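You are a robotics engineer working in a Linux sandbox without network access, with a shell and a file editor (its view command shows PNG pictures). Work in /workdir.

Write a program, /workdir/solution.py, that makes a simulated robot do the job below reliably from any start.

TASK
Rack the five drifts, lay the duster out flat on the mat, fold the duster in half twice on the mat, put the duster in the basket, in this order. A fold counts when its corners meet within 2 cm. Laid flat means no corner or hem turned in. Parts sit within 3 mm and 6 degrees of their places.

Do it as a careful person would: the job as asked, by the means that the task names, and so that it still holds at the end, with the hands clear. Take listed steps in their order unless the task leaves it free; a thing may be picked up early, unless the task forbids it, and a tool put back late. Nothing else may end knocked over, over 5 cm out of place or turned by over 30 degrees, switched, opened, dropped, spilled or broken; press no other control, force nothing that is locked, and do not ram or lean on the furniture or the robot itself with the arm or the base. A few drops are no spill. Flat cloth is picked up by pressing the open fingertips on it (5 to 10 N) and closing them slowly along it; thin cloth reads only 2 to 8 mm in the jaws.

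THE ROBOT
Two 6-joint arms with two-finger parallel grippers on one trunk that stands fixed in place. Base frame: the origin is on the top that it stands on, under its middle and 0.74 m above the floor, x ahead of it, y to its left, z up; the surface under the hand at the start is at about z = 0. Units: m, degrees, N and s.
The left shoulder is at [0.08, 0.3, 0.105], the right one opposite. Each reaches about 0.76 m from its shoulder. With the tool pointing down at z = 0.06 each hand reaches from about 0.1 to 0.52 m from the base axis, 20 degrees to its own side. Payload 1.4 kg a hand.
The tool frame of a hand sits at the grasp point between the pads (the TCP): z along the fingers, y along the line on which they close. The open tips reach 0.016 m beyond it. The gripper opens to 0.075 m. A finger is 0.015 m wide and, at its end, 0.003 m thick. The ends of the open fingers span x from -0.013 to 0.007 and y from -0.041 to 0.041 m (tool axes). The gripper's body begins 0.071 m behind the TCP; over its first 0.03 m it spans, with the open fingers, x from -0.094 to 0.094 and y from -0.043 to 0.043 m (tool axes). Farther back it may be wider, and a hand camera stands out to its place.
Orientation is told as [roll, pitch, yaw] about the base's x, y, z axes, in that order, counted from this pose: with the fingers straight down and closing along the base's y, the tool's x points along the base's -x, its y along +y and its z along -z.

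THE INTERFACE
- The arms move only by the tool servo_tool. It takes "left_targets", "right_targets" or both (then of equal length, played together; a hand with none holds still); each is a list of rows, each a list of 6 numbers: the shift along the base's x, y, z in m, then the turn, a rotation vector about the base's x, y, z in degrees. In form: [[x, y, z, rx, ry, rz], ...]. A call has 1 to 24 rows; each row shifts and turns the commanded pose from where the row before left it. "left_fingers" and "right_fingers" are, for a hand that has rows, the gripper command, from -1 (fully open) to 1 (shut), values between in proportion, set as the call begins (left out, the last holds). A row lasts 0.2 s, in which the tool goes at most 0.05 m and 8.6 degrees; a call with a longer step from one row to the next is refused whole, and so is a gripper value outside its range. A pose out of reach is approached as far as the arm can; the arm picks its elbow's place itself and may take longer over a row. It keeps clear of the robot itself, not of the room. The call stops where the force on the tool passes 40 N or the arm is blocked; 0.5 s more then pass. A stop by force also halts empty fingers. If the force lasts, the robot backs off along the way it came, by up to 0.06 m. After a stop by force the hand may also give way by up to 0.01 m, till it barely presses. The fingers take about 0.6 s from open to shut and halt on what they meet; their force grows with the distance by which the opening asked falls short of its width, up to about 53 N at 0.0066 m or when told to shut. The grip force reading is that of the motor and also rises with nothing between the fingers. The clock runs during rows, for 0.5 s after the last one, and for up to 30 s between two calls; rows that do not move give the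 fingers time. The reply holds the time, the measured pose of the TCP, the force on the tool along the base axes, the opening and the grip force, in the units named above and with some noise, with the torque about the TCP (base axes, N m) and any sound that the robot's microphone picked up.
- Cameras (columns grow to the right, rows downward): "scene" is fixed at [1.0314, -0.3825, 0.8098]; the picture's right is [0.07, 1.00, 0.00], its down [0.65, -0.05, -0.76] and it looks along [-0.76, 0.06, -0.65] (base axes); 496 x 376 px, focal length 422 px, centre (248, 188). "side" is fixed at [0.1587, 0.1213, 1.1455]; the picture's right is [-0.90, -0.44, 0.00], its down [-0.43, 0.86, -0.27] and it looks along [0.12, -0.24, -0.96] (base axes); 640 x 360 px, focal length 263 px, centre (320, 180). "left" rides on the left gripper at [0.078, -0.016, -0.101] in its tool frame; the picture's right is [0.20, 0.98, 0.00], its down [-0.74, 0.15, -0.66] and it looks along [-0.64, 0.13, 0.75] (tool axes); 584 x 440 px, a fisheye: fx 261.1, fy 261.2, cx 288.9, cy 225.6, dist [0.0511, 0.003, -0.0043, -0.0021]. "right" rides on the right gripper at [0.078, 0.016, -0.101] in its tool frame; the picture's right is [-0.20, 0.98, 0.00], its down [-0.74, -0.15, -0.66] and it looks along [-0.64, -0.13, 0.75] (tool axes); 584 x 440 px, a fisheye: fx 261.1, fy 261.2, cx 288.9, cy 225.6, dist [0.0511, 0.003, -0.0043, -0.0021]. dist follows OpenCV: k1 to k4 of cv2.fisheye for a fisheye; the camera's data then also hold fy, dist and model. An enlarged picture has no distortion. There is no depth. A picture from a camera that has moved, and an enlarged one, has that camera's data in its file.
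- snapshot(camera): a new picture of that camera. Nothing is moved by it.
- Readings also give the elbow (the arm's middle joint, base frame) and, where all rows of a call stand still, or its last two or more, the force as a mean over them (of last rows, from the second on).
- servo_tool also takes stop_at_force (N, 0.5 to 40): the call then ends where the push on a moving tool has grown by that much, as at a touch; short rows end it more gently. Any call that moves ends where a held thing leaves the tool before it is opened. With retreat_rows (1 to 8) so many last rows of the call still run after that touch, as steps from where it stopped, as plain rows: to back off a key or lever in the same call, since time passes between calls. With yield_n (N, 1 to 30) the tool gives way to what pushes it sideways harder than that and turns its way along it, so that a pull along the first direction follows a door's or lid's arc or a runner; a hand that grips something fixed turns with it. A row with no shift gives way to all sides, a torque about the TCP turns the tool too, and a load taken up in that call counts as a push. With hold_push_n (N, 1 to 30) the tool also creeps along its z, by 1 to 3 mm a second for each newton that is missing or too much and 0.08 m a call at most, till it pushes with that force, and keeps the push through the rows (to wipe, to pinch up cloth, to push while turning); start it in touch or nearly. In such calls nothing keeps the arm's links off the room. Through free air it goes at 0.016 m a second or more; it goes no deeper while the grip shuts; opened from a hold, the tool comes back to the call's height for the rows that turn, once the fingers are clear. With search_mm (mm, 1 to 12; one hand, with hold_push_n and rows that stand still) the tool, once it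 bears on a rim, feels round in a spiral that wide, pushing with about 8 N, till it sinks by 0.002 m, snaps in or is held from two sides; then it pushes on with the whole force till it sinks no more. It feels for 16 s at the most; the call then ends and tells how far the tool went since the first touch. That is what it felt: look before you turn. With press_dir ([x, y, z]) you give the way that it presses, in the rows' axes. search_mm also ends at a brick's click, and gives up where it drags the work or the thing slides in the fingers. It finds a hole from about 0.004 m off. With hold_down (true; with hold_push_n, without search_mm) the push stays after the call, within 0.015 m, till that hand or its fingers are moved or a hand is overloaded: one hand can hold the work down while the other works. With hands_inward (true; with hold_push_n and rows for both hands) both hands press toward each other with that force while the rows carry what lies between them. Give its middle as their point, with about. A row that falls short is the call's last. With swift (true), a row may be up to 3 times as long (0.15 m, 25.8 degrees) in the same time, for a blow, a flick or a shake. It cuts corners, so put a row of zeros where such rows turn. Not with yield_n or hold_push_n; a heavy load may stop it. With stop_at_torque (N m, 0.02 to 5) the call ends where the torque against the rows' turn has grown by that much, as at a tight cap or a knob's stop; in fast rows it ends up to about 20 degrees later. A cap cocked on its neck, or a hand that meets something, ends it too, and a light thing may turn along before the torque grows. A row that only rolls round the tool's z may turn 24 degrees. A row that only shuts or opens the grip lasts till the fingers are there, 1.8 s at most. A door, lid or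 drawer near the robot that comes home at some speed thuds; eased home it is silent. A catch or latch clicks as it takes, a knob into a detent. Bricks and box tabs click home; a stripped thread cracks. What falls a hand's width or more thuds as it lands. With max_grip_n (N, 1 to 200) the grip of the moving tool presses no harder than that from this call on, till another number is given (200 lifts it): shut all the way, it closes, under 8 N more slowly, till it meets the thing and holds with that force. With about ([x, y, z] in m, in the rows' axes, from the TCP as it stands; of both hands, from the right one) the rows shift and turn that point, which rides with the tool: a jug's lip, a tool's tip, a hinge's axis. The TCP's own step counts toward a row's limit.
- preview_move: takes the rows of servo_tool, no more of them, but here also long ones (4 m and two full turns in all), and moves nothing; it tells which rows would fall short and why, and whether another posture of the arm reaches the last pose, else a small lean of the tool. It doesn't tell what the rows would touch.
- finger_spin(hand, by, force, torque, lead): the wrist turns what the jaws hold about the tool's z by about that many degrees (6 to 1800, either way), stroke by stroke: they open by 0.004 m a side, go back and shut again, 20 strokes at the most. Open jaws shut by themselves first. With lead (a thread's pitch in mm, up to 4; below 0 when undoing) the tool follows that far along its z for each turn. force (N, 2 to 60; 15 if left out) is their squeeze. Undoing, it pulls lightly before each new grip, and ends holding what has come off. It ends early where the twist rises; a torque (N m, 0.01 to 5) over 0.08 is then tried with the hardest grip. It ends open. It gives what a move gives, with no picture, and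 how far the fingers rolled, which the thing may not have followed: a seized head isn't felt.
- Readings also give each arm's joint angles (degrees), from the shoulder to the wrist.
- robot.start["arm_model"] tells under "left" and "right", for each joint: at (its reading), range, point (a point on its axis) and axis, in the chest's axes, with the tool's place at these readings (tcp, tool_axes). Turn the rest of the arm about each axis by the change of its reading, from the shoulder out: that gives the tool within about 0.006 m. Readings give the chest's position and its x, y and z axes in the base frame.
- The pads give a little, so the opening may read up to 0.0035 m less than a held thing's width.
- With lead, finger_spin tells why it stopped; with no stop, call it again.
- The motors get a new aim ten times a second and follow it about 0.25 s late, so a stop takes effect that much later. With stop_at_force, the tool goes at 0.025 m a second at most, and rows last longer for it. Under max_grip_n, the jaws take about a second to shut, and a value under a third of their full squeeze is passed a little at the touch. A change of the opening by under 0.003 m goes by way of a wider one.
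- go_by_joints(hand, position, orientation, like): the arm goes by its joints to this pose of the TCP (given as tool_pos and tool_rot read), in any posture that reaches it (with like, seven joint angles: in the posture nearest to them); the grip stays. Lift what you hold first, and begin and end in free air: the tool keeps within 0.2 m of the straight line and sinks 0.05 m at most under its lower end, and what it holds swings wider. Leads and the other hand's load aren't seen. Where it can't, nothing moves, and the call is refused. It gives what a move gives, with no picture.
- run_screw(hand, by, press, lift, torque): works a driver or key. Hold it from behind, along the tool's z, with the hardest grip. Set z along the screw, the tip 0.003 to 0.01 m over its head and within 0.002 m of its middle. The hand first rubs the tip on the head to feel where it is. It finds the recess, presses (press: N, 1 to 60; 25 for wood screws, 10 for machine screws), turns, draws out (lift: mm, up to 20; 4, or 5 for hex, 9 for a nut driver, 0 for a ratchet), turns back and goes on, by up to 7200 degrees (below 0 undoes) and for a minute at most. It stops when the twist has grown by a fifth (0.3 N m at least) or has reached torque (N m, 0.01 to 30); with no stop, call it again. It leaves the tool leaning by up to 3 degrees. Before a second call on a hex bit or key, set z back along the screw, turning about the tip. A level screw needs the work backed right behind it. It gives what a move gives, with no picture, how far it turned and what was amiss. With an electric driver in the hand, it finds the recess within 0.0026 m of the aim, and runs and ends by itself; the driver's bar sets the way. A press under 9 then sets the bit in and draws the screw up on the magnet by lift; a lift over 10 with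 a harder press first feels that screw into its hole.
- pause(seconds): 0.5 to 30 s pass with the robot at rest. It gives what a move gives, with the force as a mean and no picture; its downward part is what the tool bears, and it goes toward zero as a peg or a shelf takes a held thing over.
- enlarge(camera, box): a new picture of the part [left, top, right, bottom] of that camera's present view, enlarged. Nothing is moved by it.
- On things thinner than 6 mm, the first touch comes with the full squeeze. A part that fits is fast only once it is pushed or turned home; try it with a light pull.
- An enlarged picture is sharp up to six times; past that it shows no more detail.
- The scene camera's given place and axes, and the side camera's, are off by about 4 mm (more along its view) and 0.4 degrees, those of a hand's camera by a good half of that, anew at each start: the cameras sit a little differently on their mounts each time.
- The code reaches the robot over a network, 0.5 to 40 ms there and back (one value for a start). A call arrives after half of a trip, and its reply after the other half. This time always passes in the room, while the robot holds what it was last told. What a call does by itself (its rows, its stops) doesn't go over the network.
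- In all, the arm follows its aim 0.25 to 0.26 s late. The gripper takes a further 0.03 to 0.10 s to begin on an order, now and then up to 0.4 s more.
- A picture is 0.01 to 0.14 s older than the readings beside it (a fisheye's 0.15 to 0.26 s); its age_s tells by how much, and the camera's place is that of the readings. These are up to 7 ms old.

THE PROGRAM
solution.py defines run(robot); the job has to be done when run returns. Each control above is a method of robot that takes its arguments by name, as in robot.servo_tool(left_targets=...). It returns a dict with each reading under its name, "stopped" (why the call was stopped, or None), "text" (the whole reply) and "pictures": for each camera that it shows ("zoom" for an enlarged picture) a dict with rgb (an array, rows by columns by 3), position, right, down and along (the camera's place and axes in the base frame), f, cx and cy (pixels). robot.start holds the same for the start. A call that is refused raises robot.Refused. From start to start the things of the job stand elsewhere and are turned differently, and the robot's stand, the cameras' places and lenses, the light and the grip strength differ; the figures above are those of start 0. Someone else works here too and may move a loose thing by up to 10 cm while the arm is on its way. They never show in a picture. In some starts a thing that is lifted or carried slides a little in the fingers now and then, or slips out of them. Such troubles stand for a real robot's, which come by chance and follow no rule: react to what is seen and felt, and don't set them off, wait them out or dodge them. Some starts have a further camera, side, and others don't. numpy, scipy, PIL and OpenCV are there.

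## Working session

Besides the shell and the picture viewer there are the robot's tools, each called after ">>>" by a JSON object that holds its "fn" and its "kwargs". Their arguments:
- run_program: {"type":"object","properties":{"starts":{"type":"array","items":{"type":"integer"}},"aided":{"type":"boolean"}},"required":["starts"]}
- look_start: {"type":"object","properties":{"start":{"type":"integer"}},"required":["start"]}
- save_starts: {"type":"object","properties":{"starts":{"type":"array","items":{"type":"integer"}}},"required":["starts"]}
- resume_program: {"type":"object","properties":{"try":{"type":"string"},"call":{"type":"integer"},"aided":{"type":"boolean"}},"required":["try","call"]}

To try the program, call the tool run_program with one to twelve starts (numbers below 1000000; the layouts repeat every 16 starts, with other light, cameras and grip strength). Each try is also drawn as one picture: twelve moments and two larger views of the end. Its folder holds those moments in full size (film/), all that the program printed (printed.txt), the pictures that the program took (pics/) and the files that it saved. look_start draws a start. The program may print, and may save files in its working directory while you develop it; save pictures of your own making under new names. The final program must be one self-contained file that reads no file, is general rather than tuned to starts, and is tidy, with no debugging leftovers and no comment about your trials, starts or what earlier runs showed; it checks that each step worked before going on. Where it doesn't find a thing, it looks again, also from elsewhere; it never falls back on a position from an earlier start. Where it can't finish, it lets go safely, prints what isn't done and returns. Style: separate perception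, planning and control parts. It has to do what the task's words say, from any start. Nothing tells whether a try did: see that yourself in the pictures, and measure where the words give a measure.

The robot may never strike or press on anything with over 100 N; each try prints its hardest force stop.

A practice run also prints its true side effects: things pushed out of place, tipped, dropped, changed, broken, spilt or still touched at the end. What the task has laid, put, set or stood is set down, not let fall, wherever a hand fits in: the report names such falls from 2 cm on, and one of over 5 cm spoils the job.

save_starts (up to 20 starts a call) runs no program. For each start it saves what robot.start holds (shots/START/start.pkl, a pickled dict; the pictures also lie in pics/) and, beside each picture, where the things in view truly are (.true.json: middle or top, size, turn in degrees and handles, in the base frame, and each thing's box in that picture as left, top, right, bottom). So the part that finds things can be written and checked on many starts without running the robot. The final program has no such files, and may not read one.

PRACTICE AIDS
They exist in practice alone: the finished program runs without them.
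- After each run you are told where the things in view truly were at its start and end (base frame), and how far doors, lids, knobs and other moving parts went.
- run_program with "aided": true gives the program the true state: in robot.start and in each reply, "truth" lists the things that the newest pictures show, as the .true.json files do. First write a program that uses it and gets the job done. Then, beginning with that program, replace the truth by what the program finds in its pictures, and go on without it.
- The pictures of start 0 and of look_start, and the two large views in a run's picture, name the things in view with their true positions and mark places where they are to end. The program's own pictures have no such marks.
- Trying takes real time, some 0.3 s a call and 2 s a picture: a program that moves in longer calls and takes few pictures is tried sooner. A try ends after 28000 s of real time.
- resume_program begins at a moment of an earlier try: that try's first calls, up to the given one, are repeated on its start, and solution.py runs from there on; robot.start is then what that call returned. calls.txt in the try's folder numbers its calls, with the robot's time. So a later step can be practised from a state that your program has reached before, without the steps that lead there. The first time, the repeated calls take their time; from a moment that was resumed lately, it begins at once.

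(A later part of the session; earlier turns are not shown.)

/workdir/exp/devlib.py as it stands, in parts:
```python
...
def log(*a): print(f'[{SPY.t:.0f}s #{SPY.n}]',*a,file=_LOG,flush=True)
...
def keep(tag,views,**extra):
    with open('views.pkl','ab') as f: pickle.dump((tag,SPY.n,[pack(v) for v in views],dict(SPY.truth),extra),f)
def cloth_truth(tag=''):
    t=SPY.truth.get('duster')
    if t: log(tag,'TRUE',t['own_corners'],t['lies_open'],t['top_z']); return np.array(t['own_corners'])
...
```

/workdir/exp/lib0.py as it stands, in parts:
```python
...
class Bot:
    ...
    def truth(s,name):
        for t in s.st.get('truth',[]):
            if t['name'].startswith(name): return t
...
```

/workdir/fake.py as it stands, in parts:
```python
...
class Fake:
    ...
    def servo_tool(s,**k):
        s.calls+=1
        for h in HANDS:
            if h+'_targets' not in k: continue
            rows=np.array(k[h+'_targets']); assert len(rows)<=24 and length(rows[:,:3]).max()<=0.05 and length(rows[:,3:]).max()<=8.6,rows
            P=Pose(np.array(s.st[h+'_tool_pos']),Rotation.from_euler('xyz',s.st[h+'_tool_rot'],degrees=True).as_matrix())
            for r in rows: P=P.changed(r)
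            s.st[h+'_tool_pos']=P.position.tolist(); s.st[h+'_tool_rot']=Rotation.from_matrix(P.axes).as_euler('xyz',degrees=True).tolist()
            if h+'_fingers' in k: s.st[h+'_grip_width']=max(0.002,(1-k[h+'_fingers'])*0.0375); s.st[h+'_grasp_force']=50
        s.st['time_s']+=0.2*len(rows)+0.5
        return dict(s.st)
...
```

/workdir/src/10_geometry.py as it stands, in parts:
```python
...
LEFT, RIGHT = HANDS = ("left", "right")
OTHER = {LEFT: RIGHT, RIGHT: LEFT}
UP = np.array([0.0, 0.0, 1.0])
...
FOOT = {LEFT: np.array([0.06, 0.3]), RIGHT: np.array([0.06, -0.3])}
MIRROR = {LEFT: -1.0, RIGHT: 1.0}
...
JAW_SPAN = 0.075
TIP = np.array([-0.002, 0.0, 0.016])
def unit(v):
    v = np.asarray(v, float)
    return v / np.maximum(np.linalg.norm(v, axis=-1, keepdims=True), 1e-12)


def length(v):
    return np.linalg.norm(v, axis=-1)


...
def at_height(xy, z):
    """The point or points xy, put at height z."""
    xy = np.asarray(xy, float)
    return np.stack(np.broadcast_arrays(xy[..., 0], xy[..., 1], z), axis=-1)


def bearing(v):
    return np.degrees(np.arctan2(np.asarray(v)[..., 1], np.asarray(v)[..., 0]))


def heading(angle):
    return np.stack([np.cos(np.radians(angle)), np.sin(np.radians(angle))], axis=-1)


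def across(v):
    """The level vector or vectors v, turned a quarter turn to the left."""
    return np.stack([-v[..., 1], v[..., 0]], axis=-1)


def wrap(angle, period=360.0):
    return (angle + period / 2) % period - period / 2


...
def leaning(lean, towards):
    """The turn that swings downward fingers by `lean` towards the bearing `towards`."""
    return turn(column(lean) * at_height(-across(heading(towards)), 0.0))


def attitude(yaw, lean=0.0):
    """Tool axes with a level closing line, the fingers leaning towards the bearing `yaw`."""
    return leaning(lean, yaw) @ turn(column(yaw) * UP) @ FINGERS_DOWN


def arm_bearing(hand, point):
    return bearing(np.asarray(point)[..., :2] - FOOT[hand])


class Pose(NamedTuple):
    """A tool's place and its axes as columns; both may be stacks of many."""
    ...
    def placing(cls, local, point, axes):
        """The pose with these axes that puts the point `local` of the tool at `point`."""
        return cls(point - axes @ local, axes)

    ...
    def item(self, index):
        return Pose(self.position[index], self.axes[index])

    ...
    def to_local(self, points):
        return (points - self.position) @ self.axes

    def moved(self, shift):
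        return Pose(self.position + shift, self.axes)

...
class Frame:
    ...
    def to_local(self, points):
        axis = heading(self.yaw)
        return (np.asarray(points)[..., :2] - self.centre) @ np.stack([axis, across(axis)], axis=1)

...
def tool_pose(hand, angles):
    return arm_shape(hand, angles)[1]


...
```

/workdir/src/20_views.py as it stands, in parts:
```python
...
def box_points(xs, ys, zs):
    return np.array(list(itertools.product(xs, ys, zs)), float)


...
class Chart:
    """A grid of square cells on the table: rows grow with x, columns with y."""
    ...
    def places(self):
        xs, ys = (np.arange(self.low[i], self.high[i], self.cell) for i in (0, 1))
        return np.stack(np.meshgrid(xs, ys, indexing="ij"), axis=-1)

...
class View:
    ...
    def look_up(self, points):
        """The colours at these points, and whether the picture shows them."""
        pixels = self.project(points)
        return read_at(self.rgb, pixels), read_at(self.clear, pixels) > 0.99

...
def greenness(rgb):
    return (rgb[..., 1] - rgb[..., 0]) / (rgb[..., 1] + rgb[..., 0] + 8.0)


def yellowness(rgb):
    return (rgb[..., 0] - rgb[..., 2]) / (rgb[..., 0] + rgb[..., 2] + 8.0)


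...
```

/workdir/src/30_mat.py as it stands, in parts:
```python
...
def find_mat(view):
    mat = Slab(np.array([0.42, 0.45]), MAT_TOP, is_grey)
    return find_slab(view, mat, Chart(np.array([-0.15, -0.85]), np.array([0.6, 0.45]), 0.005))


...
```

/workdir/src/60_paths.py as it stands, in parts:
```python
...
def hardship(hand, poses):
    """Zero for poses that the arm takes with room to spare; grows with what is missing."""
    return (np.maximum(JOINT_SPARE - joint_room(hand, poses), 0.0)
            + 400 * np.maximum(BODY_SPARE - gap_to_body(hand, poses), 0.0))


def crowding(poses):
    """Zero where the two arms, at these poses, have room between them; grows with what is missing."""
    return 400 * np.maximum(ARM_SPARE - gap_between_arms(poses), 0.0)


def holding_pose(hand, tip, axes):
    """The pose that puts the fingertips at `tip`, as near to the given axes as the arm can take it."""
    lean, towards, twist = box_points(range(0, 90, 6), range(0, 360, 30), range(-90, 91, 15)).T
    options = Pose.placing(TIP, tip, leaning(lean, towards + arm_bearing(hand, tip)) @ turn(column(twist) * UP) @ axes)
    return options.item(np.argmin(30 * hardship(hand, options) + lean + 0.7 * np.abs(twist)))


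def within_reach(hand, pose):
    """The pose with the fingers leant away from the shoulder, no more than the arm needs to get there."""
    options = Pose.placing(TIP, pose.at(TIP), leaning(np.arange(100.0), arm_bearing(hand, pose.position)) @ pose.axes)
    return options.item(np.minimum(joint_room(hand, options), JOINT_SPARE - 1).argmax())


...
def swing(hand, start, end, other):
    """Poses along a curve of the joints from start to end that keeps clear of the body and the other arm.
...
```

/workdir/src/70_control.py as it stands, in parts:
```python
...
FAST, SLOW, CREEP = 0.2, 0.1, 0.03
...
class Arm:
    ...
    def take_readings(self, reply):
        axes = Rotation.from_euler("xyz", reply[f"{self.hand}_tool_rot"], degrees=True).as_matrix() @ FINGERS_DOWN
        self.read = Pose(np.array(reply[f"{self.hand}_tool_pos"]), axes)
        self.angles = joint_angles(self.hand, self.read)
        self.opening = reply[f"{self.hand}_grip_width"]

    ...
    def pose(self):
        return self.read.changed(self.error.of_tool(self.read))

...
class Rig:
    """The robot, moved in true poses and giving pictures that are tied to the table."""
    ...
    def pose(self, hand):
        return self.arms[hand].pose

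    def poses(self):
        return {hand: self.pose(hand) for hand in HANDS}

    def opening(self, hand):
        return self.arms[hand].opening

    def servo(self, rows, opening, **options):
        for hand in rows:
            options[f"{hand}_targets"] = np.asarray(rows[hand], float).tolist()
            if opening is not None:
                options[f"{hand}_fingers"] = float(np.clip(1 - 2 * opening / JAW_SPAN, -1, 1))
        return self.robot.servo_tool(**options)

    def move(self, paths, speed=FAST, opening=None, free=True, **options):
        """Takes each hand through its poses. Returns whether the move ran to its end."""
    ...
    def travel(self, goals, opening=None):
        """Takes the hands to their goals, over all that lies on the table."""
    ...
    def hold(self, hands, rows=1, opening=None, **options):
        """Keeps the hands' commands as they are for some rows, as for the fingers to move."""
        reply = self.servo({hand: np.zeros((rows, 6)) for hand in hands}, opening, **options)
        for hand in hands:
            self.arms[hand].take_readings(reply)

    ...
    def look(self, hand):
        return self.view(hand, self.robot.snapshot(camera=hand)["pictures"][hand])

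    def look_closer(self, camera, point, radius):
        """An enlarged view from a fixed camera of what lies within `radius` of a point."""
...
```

```bash
cd /workdir; cat > exp/c1.py <<'E'
LOOK={RIGHT:[-47,-40,112,79,74,105],LEFT:[43,0,70,65,57,58]}
def is_duster(rgb): return (yellowness(rgb)>0.3)&(greenness(rgb)<0.02)
def mat_chart(mat,cell=0.002): return Chart(mat.frame.centre-[0.24,0.25],mat.frame.centre+[0.3,0.3],cell)
def outline(views,chart,zs=(0.005,)):
    m=False
    for z in zs:
        yes=no=0
        for v in views:
            rgb,sh=v.look_up(at_height(chart.places(),z)); d=is_duster(rgb); yes=yes+(d&sh); no=no+(~d&sh)
        m=m|((yes>(0 if z==zs[0] else 1))&(no==0))
    m=ndimage.binary_fill_holes(m); lab,n=ndimage.label(m)
    return lab==1+np.argmax(np.bincount(lab[m])[1:])
def park(rig,hands=HANDS):
    dy=rig.slabs[0].frame.centre[1]+0.3 if rig.slabs else 0.05
    g={h:tool_pose(h,LOOK[h]).moved(np.array([0,dy+0.02,0])*(h==LEFT)) for h in hands}
    g={h:p for h,p in g.items() if length(p.position-rig.pose(h).position)>0.03}
    if g: rig.travel(g,opening=JAW_SPAN)
def survey(rig,hands=HANDS):
    park(rig,hands); mat=rig.slabs[0]
    return [rig.look_closer('scene',at_height(mat.frame.centre+[0.03,0],0),0.22)]+[rig.look(h) for h in hands]
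def setup(robot):
    rig=Rig(robot); park(rig)
    mat=find_mat(rig.look_closer('scene',np.array([0.22,-0.25,0]),0.33)); rig.slabs.append(mat); log('mat',mat.frame)
    return rig
def pinch_pose(h,spot,line,other,yaw_near=None):
    yaw,lean=box_points(arm_bearing(h,spot)+np.arange(-125,126,5.),np.arange(-30,41,5.),[0]).T[:2]
    low=Pose.placing(TIP,at_height(spot,0.005+0.006*np.abs(np.sin(np.radians(lean)))),attitude(yaw,lean))
    hard=hardship(h,low)+hardship(h,low.moved(0.03*UP))+crowding({h:low,OTHER[h]:other})
    cost=30*hard+np.abs(wrap(yaw+90-line,180))+0.7*np.abs(lean)+0.1*np.abs(wrap(yaw-(arm_bearing(h,spot) if yaw_near is None else yaw_near)))
    i=cost.argmin()
    return low.item(i) if hard[i]<4 else None
def tilt(rig,h): return round(float(np.degrees(rig.pose(h).axes[2,1])),1)
def fingers(ws): return {h+'_fingers':float(1-2*w/JAW_SPAN) for h,w in ws.items()}
def pinch(rig,poses,ws,how=0,lift=0.03):
    rig.travel({h:within_reach(h,p.moved(0.045*UP)) for h,p in poses.items()},opening=0.05)
    for h in poses: rig.look(h)
    rig.line({h:p.moved(0.015*UP) for h,p in poses.items()},free=False,**fingers(ws))
    rig.line({h:p.moved((-0.004 if how==0 else -0.009)*UP) for h,p in poses.items()},speed=CREEP,free=False)
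    if how==0: rig.hold(poses,5,hold_push_n=8,press_dir=[0,0,-1])
    info={}
    for h in poses:
        t0=tilt(rig,h); rig.look(h); info[h]=[rig.pose(h),f'how {how} tilt {t0} {tilt(rig,h)} off {(1000*poses[h].to_local(rig.pose(h).position)).round()} Fz {SPY.last[h+"_wrist_force"][2]}']
    if how==0: rig.hold(poses,5,opening=0,hold_push_n=8,press_dir=[0,0,-1],max_grip_n=200)
    else: rig.hold(poses,7,opening=0,max_grip_n=45)
    for h in poses: info[h]=info[h][1]+f' shift {1000*info[h][0].to_local(rig.pose(h).position)[1]:.0f} tilt {tilt(rig,h)}'
    rig.line({h:rig.pose(h).moved(lift*UP) for h in poses},free=False)
    return {h:rig.opening(h)>0.0004 and SPY.last[h+'_grasp_force']>3 for h in poses},info
def yaw_of(pose): return bearing(pose.axes[:,1])-90
def lean_of(pose): return round(float(np.degrees(np.arccos(min(1,-pose.axes[2,2])))))
def hold_at(h,xy,z,yaw,lean=0,to=0): return holding_pose(h,at_height(xy,z),leaning(lean,to)@attitude(yaw))
def swing_to(rig,goals,speed=0.15):
    return rig.move({h:swing(h,rig.pose(h),g,goals.get(OTHER[h],rig.pose(OTHER[h]))) for h,g in goals.items()},speed,free=False)
def release(rig,outs,style=1):
    """outs: hand -> outward unit"""
    P={h:rig.pose(h) for h in outs}
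    at=lambda o,z:{h:P[h].moved(at_height(outs[h]*o,z-P[h].at(TIP)[2])) for h in outs}
    if style==2:
        rig.line(at(0,0.003),speed=CREEP,free=False); rig.hold(outs,2,opening=0.045); rig.line(at(0,0.06),speed=0.06,free=False)
    elif style==1:
        rig.hold(outs,2,opening=0.012); rig.line(at(0.025,0.012),at(0.03,0.06),speed=0.05,free=False)
    else:
        rig.hold(outs,2,opening=0.025); rig.line(at(0.01,0.06),speed=0.06,free=False)
def shake(rig,hands,v,n=3):
    rows=np.zeros((2*n+4,6)); rows[:2*n+1,:3]=np.outer([0.5]+[-1,1]*(n-1)+[-1,0.5],v)
    r=rig.servo({h:rows for h in hands},None,swift=True)
    for h in hands: rig.arms[h].take_readings(r); rig.arms[h].lead*=0
E
cat > exp/c2.py <<'E'
class X:
    def __init__(s,robot):
        s.rig=setup(robot); s.mat=s.rig.slabs[0]; s.chart=mat_chart(s.mat); s.P=s.chart.places(); s.my=s.mat.frame.centre[1]
        s.rng=np.random.default_rng(time.time_ns()%100000)
        s.F=np.array([s.mat.frame.centre[0]+0.06,max(-0.295,s.my-0.08)])
    def state(s,name='',hands=HANDS):
        s.views=survey(s.rig,hands); keep('state',s.views,mat=s.mat.frame.__dict__,name=name); s.C=cloth_truth(name); s.m=outline(s.views,s.chart,(0.005,0.012,0.02)); s.open=SPY.truth['duster']['lies_open']; return s.C
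    def inward(s,c,r=0.04):
        d=(length(s.P-c[:2])<r)&s.m
        return unit((s.P[d] if d.any() else s.P[s.m]).mean(0)-c[:2])
    def cover(s,c): return s.m[length(s.P-c[:2])<0.035].mean()
    def near(s,xy): return int(length(s.C[:,:2]-xy).argmin())
    def pic(s,name,p,r): keep('pic',[s.rig.look_closer('scene',np.array(p,float),r)],name=name); return cloth_truth(name)
    def grab(s,todo,tag,yaw_near={},how=None):
        """todo: hand -> (spot, closing bearing, opening)"""
        rig=s.rig; poses={}; how=s.rng.integers(2) if how is None else how
        for h,(spot,line,w) in todo.items():
            poses[h]=pinch_pose(h,spot,line,poses.get(OTHER[h],rig.pose(OTHER[h])),yaw_near.get(h))
            if poses[h] is None: log('unreachable',h,spot); return {}
        ok,info=pinch(rig,poses,{h:t[2] for h,t in todo.items()},how)
        keep('pinch',[rig.look_closer('scene',p.at(TIP)+0.02*UP,0.05) for p in poses.values()],name=tag); C=np.array(SPY.truth['duster']['own_corners'])
        for h in todo: log('PINCH',tag,h,'dline',round(float(wrap(bearing(poses[h].axes[:,1])-todo[h][1],180))),'lean',lean_of(poses[h]),info[h],'W',rig.opening(h),SPY.last[h+'_grasp_force'],'corner',round(1000*length(C-rig.pose(h).at(TIP)).min()))
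        return {h:poses[h] for h in todo if ok[h]}
    def kite(s,least=3):
        rig=s.rig; laid=False; T=np.array([0.28,s.my+0.2]); E=np.array([0.35,s.my-0.2])
        far=lambda: s.P[s.m][length(s.P[s.m]-E).argmax()]
        for it in range(9):
            C=s.state()
            c=far() if laid else C[np.argmin([s.cover(c)+(length(c[:2]-FOOT[RIGHT])<0.15) for c in C]),:2]
            U=s.inward(c); got=s.grab({RIGHT:(c+0.02*U,bearing(U)+90,0.03)},'trail' if laid else 'first')
            if not got: continue
            rel=wrap(yaw_of(got[RIGHT])-bearing(U)); flip,sh=s.rng.integers(2),s.rng.integers(2)
            yaw=np.clip(wrap(100-180*flip+rel+35),-100,100)-35
            hang=hold_at(RIGHT,T,0.45,np.clip(yaw,-70,120))
            laid=swing_to(rig,{RIGHT:hold_at(RIGHT,(T+E)/2,0.3,(yaw+wrap(yaw_of(rig.pose(RIGHT))))/2)},FAST) and swing_to(rig,{RIGHT:hang},FAST)
            drop=lambda C:np.sort(length(C-rig.pose(RIGHT).at(TIP)))
            log('HANG',drop(s.pic('hang',at_height(T,0.24),0.15)))
            if sh: shake(rig,[RIGHT],[0.05,-0.06,0.05]); log('SHAKEN',drop(s.pic('shaken',at_height(T,0.24),0.15)))
            laid=rig.line({RIGHT:hold_at(RIGHT,E,0.012,yaw)},speed=0.15,free=False)
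            C=s.state('kite',[LEFT]); c=far(); log('KITE flip',flip,'shake',sh,'len',round(length(c-E),3),'miss',round(length(C[:,:2]-c).min(),3),'z',C[s.near(c),2],'cover',round(s.cover(c),2),'open',s.open)
            if laid and it>=least-1 and length(c-E)>0.36 and s.cover(c)<0.36:
                for k in range(2):
                    c=far(); U=s.inward(c)
                    if s.grab({LEFT:(c+0.022*U,bearing(U)+90,0.03)},'diag'): return True
                    s.state('kite',[LEFT])
            release(rig,{RIGHT:unit(E-T)},0)
    def triangle(s):
        rig=s.rig; a=heading(135.); n=heading(45.); turn_=135-bearing(rig.pose(LEFT).position-rig.pose(RIGHT).position)
        yaws={h:yaw_of(rig.pose(h))+turn_ for h in HANDS}; F=s.F+[-0.02,0.02]
        at=lambda off,z,span:{h:hold_at(h,F+off*n-MIRROR[h]*a*span/2,z,yaws[h]) for h in HANDS}
        rig.line({h:within_reach(h,rig.pose(h).moved(0.2*UP)) for h in HANDS},at(0.19,0.25,0.395),speed=0.15,free=False); s.pic('diag',at_height(F+0.2*n,0.15),0.17)
        rig.line(at(0,0.012,0.39),free=False); release(rig,{LEFT:a},0)
        for k in range(3):
            C=s.state('triangle',[LEFT]); c=s.P[s.m][(s.P[s.m]@n).argmax()]
            if s.grab({LEFT:(c-0.024*n,45,0.028)},'apex'): return True
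    def lay(s,span=0.275):
        rig=s.rig; yaws={h:yaw_of(rig.pose(h)) for h in HANDS}; mid={h:y-wrap(y+90,180) for h,y in yaws.items()}; style=s.rng.integers(3); ln=[0,30][s.rng.integers(2)]*(style<2)
        at=lambda x,z,t,l=0:{h:hold_at(h,[x,s.F[1]-MIRROR[h]*span/2],z,mid[h]+t*(mid[h]-yaws[h]),l,30*MIRROR[h]) for h in HANDS}
        rig.line(at(0.36,0.2,-0.5),at(0.4,0.33,0),at(0.47,0.32,0),speed=0.15,free=False); s.pic('hung',[0.45,s.F[1],0.17],0.16)
        rig.line(at(0.45,0.25,0),at(s.F[0]-0.09,0.05,0.5,ln),at(s.F[0]-0.135,0.014,0.7,ln),free=False)
        pics=[rig.look_closer('scene',rig.pose(h).at(TIP),0.06) for h in HANDS]
        for h in HANDS: log('HELD',h,'yaw',round(float(wrap(yaw_of(rig.pose(h))))),'lean',lean_of(rig.pose(h)),'tilt',tilt(rig,h))
        tips={h:rig.pose(h).at(TIP) for h in HANDS}
        release(rig,{h:heading(180+45*MIRROR[h]) for h in HANDS},style); C=s.state('laid')
        keep('rel',pics+[rig.look_closer('scene',tips[h],0.06) for h in HANDS],name=f'st{style} l{ln} {s.modes}')
        log('LAID style',style,'lean',ln,'modes',s.modes,'open',s.open,*[(1000*(C[s.near(tips[h][:2])]-tips[h]*[1,1,0])).round() for h in HANDS])
    modes=None
    def far_corners(s):
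        rig=s.rig; C=s.C; c=C[:,:2].mean(0); idx={h:s.near(c+[0.15,-0.15*MIRROR[h]]) for h in HANDS}; left=list(HANDS); s.modes={}
        for k in range(3):
            todo={}
            for h in left:
                p=s.C[idx[h],:2]; e1=unit(C[idx[OTHER[h]],:2]-C[idx[h],:2]); e2=across(e1)*MIRROR[h]; m=s.modes[h[0]]=int(s.rng.integers(5 if h==RIGHT else 4))
                a,b,u,w=[(.009,.009,e1+e2,.036),(.0155,.0155,e1+e2,.028),(.012,.012,e2,.036),(.012,.02,e2,.028),(.017,.017,e1-e2,.028)][m]
                todo[h]=(p+a*e1+b*e2,bearing(u),w)
            got=s.grab(todo,f'far {[s.modes[h[0]] for h in left]}',{RIGHT:-100,LEFT:-60}); left=[h for h in left if h not in got]
            if not left: return True
            s.C=np.array(SPY.truth['duster']['own_corners'])
        rig.line({h:rig.pose(h).moved(-0.015*UP) for h in HANDS},free=False); release(rig,{h:heading(0.) for h in HANDS},0); s.state()
E
cat > exp/e11.py <<'E'
def main(robot):
    x=X(robot); x.state()
    if x.open<0.5:
        if not (x.kite() and x.triangle()): return
        x.lay(0.265)
    for k in range(9):
        if SPY.t>420: break
        if x.far_corners(): x.lay()
E
./mk c1 c2 e11 && time python3 fake.py 0 "X.cover=lambda s,c:0.2
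_k=X.kite
X.kite=lambda s:_k(s) or True"; tail -5 /tmp/fk/log.txt
```

```text
CRASH AssertionError(array([[ 0.025, -0.03 ,  0.025,  0.   ,  0.   ,  0.   ],
       [-0.05 ,  0.06 , -0.05 ,  0.   ,  0.   ,  0.   ],
       [ 0.05 , -0.06 ,  0.05 ,  0.   ,  0.   ,  0.   ],
       [-0.05  [('shake', 916), ('servo', 726), ('f', 832), ('servo_tool', 14)]
real 2 cpu 2
calls 22 time 47.099999999999994
 [ 0.025 -0.03   0.025  0.     0.     0.   ]
 [ 0.     0.     0.     0.     0.     0.   ]
 [ 0.     0.     0.     0.     0.     0.   ]
 [ 0.     0.     0.     0.     0.     0.   ]]

real	0m2.588s
user	0m2.295s
sys	0m0.216s
```

```bash
cd /workdir; sed -i 's/length(rows\[:,:3\]).max()<=0.05/length(rows[:,:3]).max()<=0.05*(3 if k.get("swift") else 1)/' fake.py; time python3 fake.py 0 "X.cover=lambda s,c:0.2
_k=X.kite
def kk(s): _k(s); f.st['time_s']=300; return True
X.kite=kk"; tail -5 /tmp/fk/log.txt | cut -c1-200
```

```text
real 8 cpu 9
calls 117 time 314.5
[314s #210] unreachable left [ 0.317 -0.258]
[314s #212] triangle TRUE [[0.204, -0.342, 0.004], [0.159, -0.279, 0.004], [0.282, -0.331, 0.051], [0.293, -0.395, 0.004]] 0.2 0.065
[314s #212] unreachable left [ 0.317 -0.258]
[314s #214] triangle TRUE [[0.204, -0.342, 0.004], [0.159, -0.279, 0.004], [0.282, -0.331, 0.051], [0.293, -0.395, 0.004]] 0.2 0.065
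[314s #214] unreachable left [ 0.317 -0.258]
real	0m8.953s
user	0m8.783s
sys	0m0.254s
```

```bash
cd /workdir; time python3 fake.py 0 "
t=[t for t in f.start['truth'] if t['name']=='duster'][0]; t['lies_open']=0.9; t['own_corners']=[[.125,-.14,.004],[.425,-.14,.004],[.425,-.44,.004],[.125,-.44,.004]]"; grep -E "PINCH|HELD|LAID" /tmp/fk/log.txt | head -12| cut -c1-200
```

```text
real 13 cpu 14
calls 111 time 257.1000000000001
[17s #18] PINCH far [1, 2] left dline -3 lean 30 how 0 tilt 1.2 1.2 off [12. -0. 16.] Fz 0.5 shift 0 tilt 1.2 W 0.002 50 corner 37
[17s #18] PINCH far [1, 2] right dline 0 lean 0 how 0 tilt -1.4 -1.4 off [ 2. -4. 16.] Fz 0.0 shift 0 tilt -1.4 W 0.002 50 corner 32
[26s #24] HELD left yaw -120 lean 5 tilt 2.7
[26s #24] HELD right yaw -107 lean 1 tilt 0.1
[33s #32] LAID style 0 lean 0 modes {'l': 1, 'r': 2} open 0.9 [-23.  17.   4.] [-25.  -6.   4.]
[44s #43] PINCH far [2, 4] left dline -2 lean 35 how 1 tilt 0.1 0.1 off [16. -2. 20.] Fz 0.5 shift 0 tilt 0.1 W 0.002 50 corner 30
[44s #43] PINCH far [2, 4] right dline 1 lean 0 how 1 tilt -1.2 -1.2 off [ 4. -2. 21.] Fz 0.0 shift 0 tilt -1.2 W 0.002 50 corner 33
[54s #49] HELD left yaw -88 lean 5 tilt -0.0
[54s #49] HELD right yaw -122 lean 1 tilt 0.4
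[61s #57] LAID style 1 lean 0 modes {'l': 2, 'r': 4} open 0.9 [-22.  17.   4.] [-24.  -6.   4.]
[72s #69] PINCH far [3, 2] left dline 2 lean 35 how 0 tilt 0.2 0.2 off [13. -2. 16.] Fz 0.5 shift 0 tilt 0.2 W 0.002 50 corner 38
[72s #69] PINCH far [3, 2] right dline 0 lean 0 how 0 tilt -1.4 -1.4 off [ 2. -4. 16.] Fz 0.0 shift 0 tilt -1.4 W 0.002 50 corner 32
real	0m13.977s
user	0m13.560s
sys	0m0.269s
```

>>> {"fn": "resume_program", "kwargs": {"try": "013_start18", "call": 58, "aided": true}}

```text
start 18: the program ran to its end; ended at 300 s after 148 calls; force stops 0; side effects: none; picture: runs/014_start18/film.png
truly, at the start (base frame, m): red bearing drift middle [0.355, -0.641, 0.025], turned 169.0 degrees; purple bearing drift middle [0.279, -0.804, 0.025], turned -100.0 degrees; blue bearing drift middle [0.417, -0.64, 0.025], turned -56.0 degrees; green bearing drift middle [0.401, -0.736, 0.025], turned -115.0 degrees; orange bearing drift middle [0.352, -0.593, 0.025], turned -52.0 degrees; duster middle [0.257, -0.333, 0.027], its own corners [[0.227, -0.379, 0.005], [0.162, -0.323, 0.005], [0.284, -0.336, 0.065], [0.33, -0.383, 0.004]], 20% lying open; mat top [0.22, -0.3, 0.003], turned 90.0 degrees; cloth basket top [0.294, 0.088, 0.004], turned 102.0 degrees; basket middle [0.294, 0.088, 0.02], turned 102.0 degrees; clipboard middle [-0.105, -0.72, 0.009], turned 176.0 degrees
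truly, at the end (base frame, m): red bearing drift middle [0.355, -0.641, 0.025], turned 169.0 degrees; purple bearing drift middle [0.279, -0.804, 0.025], turned -100.0 degrees; blue bearing drift middle [0.417, -0.64, 0.025], turned -56.0 degrees; green bearing drift middle [0.401, -0.736, 0.025], turned -115.0 degrees; orange bearing drift middle [0.352, -0.593, 0.025], turned -52.0 degrees; duster middle [0.303, -0.412, 0.02], its own corners [[0.373, -0.48, 0.004], [0.136, -0.451, 0.019], [0.403, -0.386, 0.02], [0.322, -0.323, 0.038]], 32% lying open; mat top [0.22, -0.3, 0.003], turned 90.0 degrees; cloth basket top [0.297, 0.086, 0.004], turned 102.0 degrees; basket middle [0.297, 0.086, 0.02], turned 102.0 degrees
real 153 cpu 8
```

>>> {"fn": "run_program", "kwargs": {"starts": [24,25,26,27,28,29,30,31], "aided": true}}

```text
start 24: the program ran to its end; ended at 235 s after 145 calls; force stops 0; side effects: none; picture: runs/015_start24/film.png
truly, at the start (base frame, m): red bearing drift middle [0.335, -0.569, 0.025], turned -78.0 degrees; purple bearing drift middle [0.354, -0.695, 0.025], turned -18.0 degrees; blue bearing drift middle [0.277, -0.449, 0.028], turned -157.0 degrees; green bearing drift middle [0.41, -0.701, 0.025], turned 49.0 degrees; orange bearing drift middle [0.33, -0.614, 0.025], turned -172.0 degrees; duster middle [0.234, -0.252, 0.028], its own corners [[0.201, -0.309, 0.004], [0.139, -0.246, 0.004], [0.286, -0.221, 0.004], [0.314, -0.307, 0.004]], 20% lying open; mat top [0.22, -0.3, 0.003], turned 90.0 degrees; cloth basket top [0.259, 0.119, 0.004], turned 99.0 degrees; basket middle [0.259, 0.119, 0.02], turned 99.0 degrees; clipboard middle [-0.105, -0.72, 0.009], turned 176.0 degrees
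truly, at the end (base frame, m): red bearing drift middle [0.335, -0.569, 0.025], turned -78.0 degrees; purple bearing drift middle [0.354, -0.695, 0.025], turned -18.0 degrees; blue bearing drift middle [0.277, -0.449, 0.028], turned -157.0 degrees; green bearing drift middle [0.41, -0.701, 0.025], turned 49.0 degrees; orange bearing drift middle [0.33, -0.614, 0.025], turned -172.0 degrees; duster middle [0.344, -0.392, 0.02], its own corners [[0.272, -0.292, 0.004], [0.382, -0.221, 0.004], [0.36, -0.505, 0.004], [0.33, -0.388, 0.005]], 32% lying open; mat top [0.22, -0.3, 0.003], turned 90.0 degrees; cloth basket top [0.259, 0.119, 0.004], turned 99.0 degrees; basket middle [0.259, 0.119, 0.02], turned 99.0 degrees
real 257 cpu 5

start 25: the program ran to its end; ended at 396 s after 255 calls; force stops 0; side effects: none; picture: runs/015_start25/film.png
truly, at the start (base frame, m): red bearing drift middle [0.321, -0.608, 0.025], turned 85.0 degrees; purple bearing drift middle [0.447, -0.515, 0.025], turned -67.0 degrees; blue bearing drift middle [0.366, -0.578, 0.025], turned 33.0 degrees; green bearing drift middle [0.379, -0.647, 0.025], turned 105.0 degrees; orange bearing drift middle [0.342, -0.735, 0.025], turned 169.0 degrees; duster middle [0.233, -0.328, 0.027], its own corners [[0.194, -0.378, 0.004], [0.131, -0.325, 0.004], [0.254, -0.334, 0.063], [0.293, -0.399, 0.008]], 20% lying open; mat top [0.22, -0.3, 0.003], turned 90.0 degrees; cloth basket top [0.21, 0.082, 0.004], turned 98.0 degrees; clipboard middle [-0.105, -0.72, 0.009], turned 176.0 degrees; basket middle [0.21, 0.082, 0.02], turned 98.0 degrees
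truly, at the end (base frame, m): red bearing drift middle [0.321, -0.608, 0.025], turned 85.0 degrees; purple bearing drift middle [0.447, -0.515, 0.025], turned -67.0 degrees; blue bearing drift middle [0.366, -0.578, 0.025], turned 33.0 degrees; green bearing drift middle [0.379, -0.647, 0.025], turned 105.0 degrees; orange bearing drift middle [0.342, -0.735, 0.025], turned 169.0 degrees; duster middle [0.289, -0.291, 0.009], its own corners [[0.144, -0.442, 0.006], [0.185, -0.173, 0.023], [0.475, -0.209, 0.001], [0.377, -0.287, 0.004]], 58% lying open; mat top [0.22, -0.3, 0.003], turned 90.0 degrees; cloth basket top [0.21, 0.082, 0.004], turned 98.0 degrees; basket middle [0.21, 0.082, 0.02], turned 98.0 degrees
real 539 cpu 15

start 26: the program ran to its end; ended at 258 s after 141 calls; force stops 0; side effects: none; picture: runs/015_start26/film.png
truly, at the start (base frame, m): red bearing drift middle [0.448, -0.59, 0.025], turned -13.0 degrees; purple bearing drift middle [0.331, -0.599, 0.025], turned 35.0 degrees; blue bearing drift middle [0.282, -0.725, 0.025], turned -172.0 degrees; green bearing drift middle [0.322, -0.54, 0.025], turned 99.0 degrees; orange bearing drift middle [0.421, -0.654, 0.025], turned 47.0 degrees; duster middle [0.21, -0.313, 0.023], its own corners [[0.149, -0.327, 0.005], [0.118, -0.255, 0.009], [0.226, -0.354, 0.048], [0.298, -0.379, 0.004]], 23% lying open; mat top [0.22, -0.3, 0.003], turned 90.0 degrees; cloth basket top [0.304, 0.116, 0.004], turned 77.0 degrees; basket middle [0.304, 0.116, 0.02], turned 77.0 degrees; clipboard middle [-0.105, -0.72, 0.009], turned 176.0 degrees
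truly, at the end (base frame, m): red bearing drift middle [0.448, -0.59, 0.025], turned -13.0 degrees; purple bearing drift middle [0.331, -0.599, 0.025], turned 35.0 degrees; blue bearing drift middle [0.282, -0.725, 0.025], turned -172.0 degrees; green bearing drift middle [0.322, -0.54, 0.025], turned 99.0 degrees; orange bearing drift middle [0.421, -0.654, 0.025], turned 47.0 degrees; duster middle [0.306, -0.355, 0.017], its own corners [[0.325, -0.291, 0.011], [0.233, -0.185, 0.007], [0.346, -0.287, 0.004], [0.383, -0.525, 0.004]], 32% lying open; mat top [0.22, -0.3, 0.003], turned 90.0 degrees; cloth basket top [0.304, 0.116, 0.004], turned 77.0 degrees; basket middle [0.304, 0.116, 0.02], turned 77.0 degrees
real 282 cpu 7

start 27: the program ran to its end; ended at 283 s after 180 calls; force stops 0; side effects: none; picture: runs/015_start27/film.png
truly, at the start (base frame, m): red bearing drift middle [0.42, -0.56, 0.025], turned -47.0 degrees; purple bearing drift middle [0.298, -0.74, 0.025], turned -6.0 degrees; blue bearing drift middle [0.316, -0.566, 0.025], turned -155.0 degrees; green bearing drift middle [0.371, -0.598, 0.025], turned 57.0 degrees; orange bearing drift middle [0.255, -0.798, 0.025], turned 53.0 degrees; duster middle [0.265, -0.317, 0.025], its own corners [[0.241, -0.38, 0.004], [0.163, -0.333, 0.006], [0.313, -0.314, 0.06], [0.337, -0.383, 0.004]], 21% lying open; mat top [0.22, -0.3, 0.003], turned 90.0 degrees; cloth basket top [0.289, 0.095, 0.004], turned 95.0 degrees; clipboard middle [-0.105, -0.72, 0.009], turned 176.0 degrees; basket middle [0.289, 0.095, 0.02], turned 95.0 degrees
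truly, at the end (base frame, m): red bearing drift middle [0.42, -0.56, 0.025], turned -47.0 degrees; purple bearing drift middle [0.298, -0.74, 0.025], turned -6.0 degrees; blue bearing drift middle [0.316, -0.566, 0.025], turned -155.0 degrees; green bearing drift middle [0.371, -0.598, 0.025], turned 57.0 degrees; orange bearing drift middle [0.255, -0.798, 0.025], turned 53.0 degrees; duster middle [0.327, -0.367, 0.018], its own corners [[0.348, -0.492, 0.007], [0.325, -0.517, 0.004], [0.293, -0.249, 0.011], [0.239, -0.229, 0.004]], 31% lying open; mat top [0.22, -0.3, 0.003], turned 90.0 degrees; cloth basket top [0.289, 0.095, 0.004], turned 95.0 degrees; basket middle [0.289, 0.095, 0.02], turned 95.0 degrees
real 443 cpu 8

start 28: the program ran to its end; ended at 258 s after 158 calls; force stops 0; side effects: none; picture: runs/015_start28/film.png
truly, at the start (base frame, m): red bearing drift middle [0.376, -0.644, 0.025], turned -73.0 degrees; purple bearing drift middle [0.321, -0.573, 0.025], turned -1.0 degrees; blue bearing drift middle [0.424, -0.529, 0.025], turned 56.0 degrees; green bearing drift middle [0.321, -0.679, 0.025], turned -110.0 degrees; orange bearing drift middle [0.365, -0.491, 0.025], turned -39.0 degrees; duster middle [0.256, -0.183, 0.028], its own corners [[0.224, -0.23, 0.004], [0.162, -0.176, 0.007], [0.288, -0.205, 0.061], [0.322, -0.246, 0.004]], 18% lying open; cloth basket top [0.308, 0.207, 0.004], turned 91.0 degrees; basket middle [0.308, 0.207, 0.02], turned 91.0 degrees; clipboard middle [-0.105, -0.62, 0.009], turned 176.0 degrees
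truly, at the end (base frame, m): red bearing drift middle [0.376, -0.644, 0.025], turned -73.0 degrees; purple bearing drift middle [0.321, -0.573, 0.025], turned -1.0 degrees; blue bearing drift middle [0.424, -0.529, 0.025], turned 56.0 degrees; green bearing drift middle [0.321, -0.679, 0.025], turned -110.0 degrees; orange bearing drift middle [0.365, -0.491, 0.025], turned -39.0 degrees; duster middle [0.319, -0.202, 0.015], its own corners [[0.333, -0.144, 0.006], [0.281, -0.056, 0.004], [0.411, -0.104, 0.008], [0.371, -0.377, 0.037]], 40% lying open; mat top [0.22, -0.2, 0.003], turned 90.0 degrees; cloth basket top [0.308, 0.207, 0.004], turned 91.0 degrees; basket middle [0.308, 0.207, 0.02], turned 91.0 degrees
real 292 cpu 6

start 29: the program ran to its end; ended at 319 s after 198 calls; force stops 0; side effects: none; picture: runs/015_start29/film.png
truly, at the start (base frame, m): red bearing drift middle [0.354, -0.624, 0.025], turned 160.0 degrees; purple bearing drift middle [0.26, -0.84, 0.025], turned 168.0 degrees; blue bearing drift middle [0.406, -0.551, 0.025], turned -128.0 degrees; green bearing drift middle [0.391, -0.76, 0.025], turned 11.0 degrees; orange bearing drift middle [0.344, -0.836, 0.025], turned -136.0 degrees; duster middle [0.3, -0.301, 0.023], its own corners [[0.257, -0.351, 0.004], [0.2, -0.288, 0.007], [0.382, -0.311, 0.004], [0.365, -0.356, 0.006]], 21% lying open; mat top [0.22, -0.3, 0.003], turned 90.0 degrees; cloth basket top [0.285, 0.118, 0.004], turned 52.0 degrees; basket middle [0.285, 0.118, 0.02], turned 52.0 degrees
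truly, at the end (base frame, m): red bearing drift middle [0.354, -0.624, 0.025], turned 160.0 degrees; purple bearing drift middle [0.26, -0.84, 0.025], turned 168.0 degrees; blue bearing drift middle [0.406, -0.551, 0.025], turned -128.0 degrees; green bearing drift middle [0.391, -0.76, 0.025], turned 11.0 degrees; orange bearing drift middle [0.344, -0.836, 0.025], turned -136.0 degrees; duster middle [0.307, -0.295, 0.016], its own corners [[0.317, -0.166, 0.008], [0.285, -0.268, 0.004], [0.362, -0.51, 0.008], [0.337, -0.266, 0.004]], 31% lying open; mat top [0.22, -0.3, 0.003], turned 90.0 degrees; cloth basket top [0.285, 0.118, 0.004], turned 52.0 degrees; basket middle [0.285, 0.118, 0.02], turned 52.0 degrees
real 504 cpu 8

start 30: the program ran to its end; ended at 228 s after 138 calls; force stops 0; side effects: duster is still touched; picture: runs/015_start30/film.png
truly, at the start (base frame, m): red bearing drift middle [0.308, -0.616, 0.025], turned 38.0 degrees; purple bearing drift middle [0.416, -0.674, 0.025], turned -29.0 degrees; blue bearing drift middle [0.393, -0.52, 0.025], turned -152.0 degrees; green bearing drift middle [0.255, -0.71, 0.025], turned 17.0 degrees; orange bearing drift middle [0.345, -0.49, 0.025], turned 84.0 degrees; duster middle [0.292, -0.185, 0.027], its own corners [[0.247, -0.233, 0.004], [0.2, -0.158, 0.004], [0.343, -0.204, 0.055], [0.34, -0.279, 0.004]], 19% lying open; mat top [0.22, -0.2, 0.003], turned 90.0 degrees; cloth basket top [0.302, 0.218, 0.004], turned 92.0 degrees; basket middle [0.302, 0.218, 0.02], turned 92.0 degrees; clipboard middle [-0.105, -0.62, 0.009], turned 176.0 degrees
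truly, at the end (base frame, m): red bearing drift middle [0.308, -0.616, 0.025], turned 38.0 degrees; purple bearing drift middle [0.416, -0.674, 0.025], turned -29.0 degrees; blue bearing drift middle [0.393, -0.52, 0.025], turned -152.0 degrees; green bearing drift middle [0.255, -0.71, 0.025], turned 17.0 degrees; orange bearing drift middle [0.345, -0.49, 0.025], turned 84.0 degrees; duster middle [0.27, -0.227, 0.016], its own corners [[0.347, -0.106, 0.004], [0.39, -0.369, 0.017], [0.285, -0.165, 0.004], [0.126, -0.119, 0.004]], 41% lying open; mat top [0.22, -0.2, 0.003], turned 90.0 degrees; cloth basket top [0.302, 0.218, 0.004], turned 92.0 degrees; basket middle [0.302, 0.218, 0.02], turned 92.0 degrees
real 293 cpu 7

start 31: the program ran to its end; ended at 423 s after 303 calls; force stops 0; side effects: none; picture: runs/015_start31/film.png
truly, at the start (base frame, m): red bearing drift middle [0.397, -0.666, 0.025], turned 101.0 degrees; purple bearing drift middle [0.378, -0.489, 0.025], turned 42.0 degrees; blue bearing drift middle [0.294, -0.614, 0.025], turned -58.0 degrees; green bearing drift middle [0.365, -0.537, 0.025], turned -135.0 degrees; orange bearing drift middle [0.309, -0.472, 0.025], turned -15.0 degrees; duster middle [0.257, -0.18, 0.025], its own corners [[0.209, -0.22, 0.004], [0.164, -0.146, 0.008], [0.278, -0.186, 0.063], [0.264, -0.273, 0.004]], 20% lying open; mat top [0.22, -0.2, 0.003], turned 90.0 degrees; cloth basket top [0.25, 0.217, 0.004], turned 89.0 degrees; basket middle [0.25, 0.217, 0.02], turned 89.0 degrees; clipboard middle [-0.105, -0.62, 0.009], turned 176.0 degrees
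truly, at the end (base frame, m): red bearing drift middle [0.397, -0.666, 0.025], turned 101.0 degrees; purple bearing drift middle [0.112, -0.453, 0.01], turned 86.0 degrees; blue bearing drift middle [0.294, -0.614, 0.025], turned -58.0 degrees; green bearing drift middle [0.365, -0.537, 0.025], turned -135.0 degrees; orange bearing drift middle [0.309, -0.472, 0.025], turned -14.0 degrees; duster middle [0.32, -0.136, 0.018], its own corners [[0.404, -0.11, 0.01], [0.277, -0.207, 0.035], [0.439, -0.105, 0.008], [0.174, -0.129, 0.018]], 32% lying open; mat top [0.22, -0.2, 0.003], turned 90.0 degrees; cloth basket top [0.254, 0.228, 0.004], turned 90.0 degrees; basket middle [0.254, 0.228, 0.02], turned 90.0 degrees
real 659 cpu 17
```

```bash
cd /workdir; ls -lt runs | head -12
```

```text
total 184
drwxr-xr-x 4 agent agent 4096 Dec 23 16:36 015_start31
drwxr-xr-x 4 agent agent 4096 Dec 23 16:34 015_start25
drwxr-xr-x 4 agent agent 4096 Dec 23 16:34 015_start29
drwxr-xr-x 4 agent agent 4096 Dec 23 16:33 015_start27
drwxr-xr-x 4 agent agent 4096 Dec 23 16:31 015_start30
drwxr-xr-x 4 agent agent 4096 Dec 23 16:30 015_start28
drwxr-xr-x 4 agent agent 4096 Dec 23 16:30 015_start26
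drwxr-xr-x 4 agent agent 4096 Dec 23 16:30 015_start24
drwxr-xr-x 4 agent agent 4096 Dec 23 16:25 014_start18
drwxr-xr-x 4 agent agent 4096 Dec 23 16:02 013_start21
drwxr-xr-x 4 agent agent 4096 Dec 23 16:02 013_start23
```

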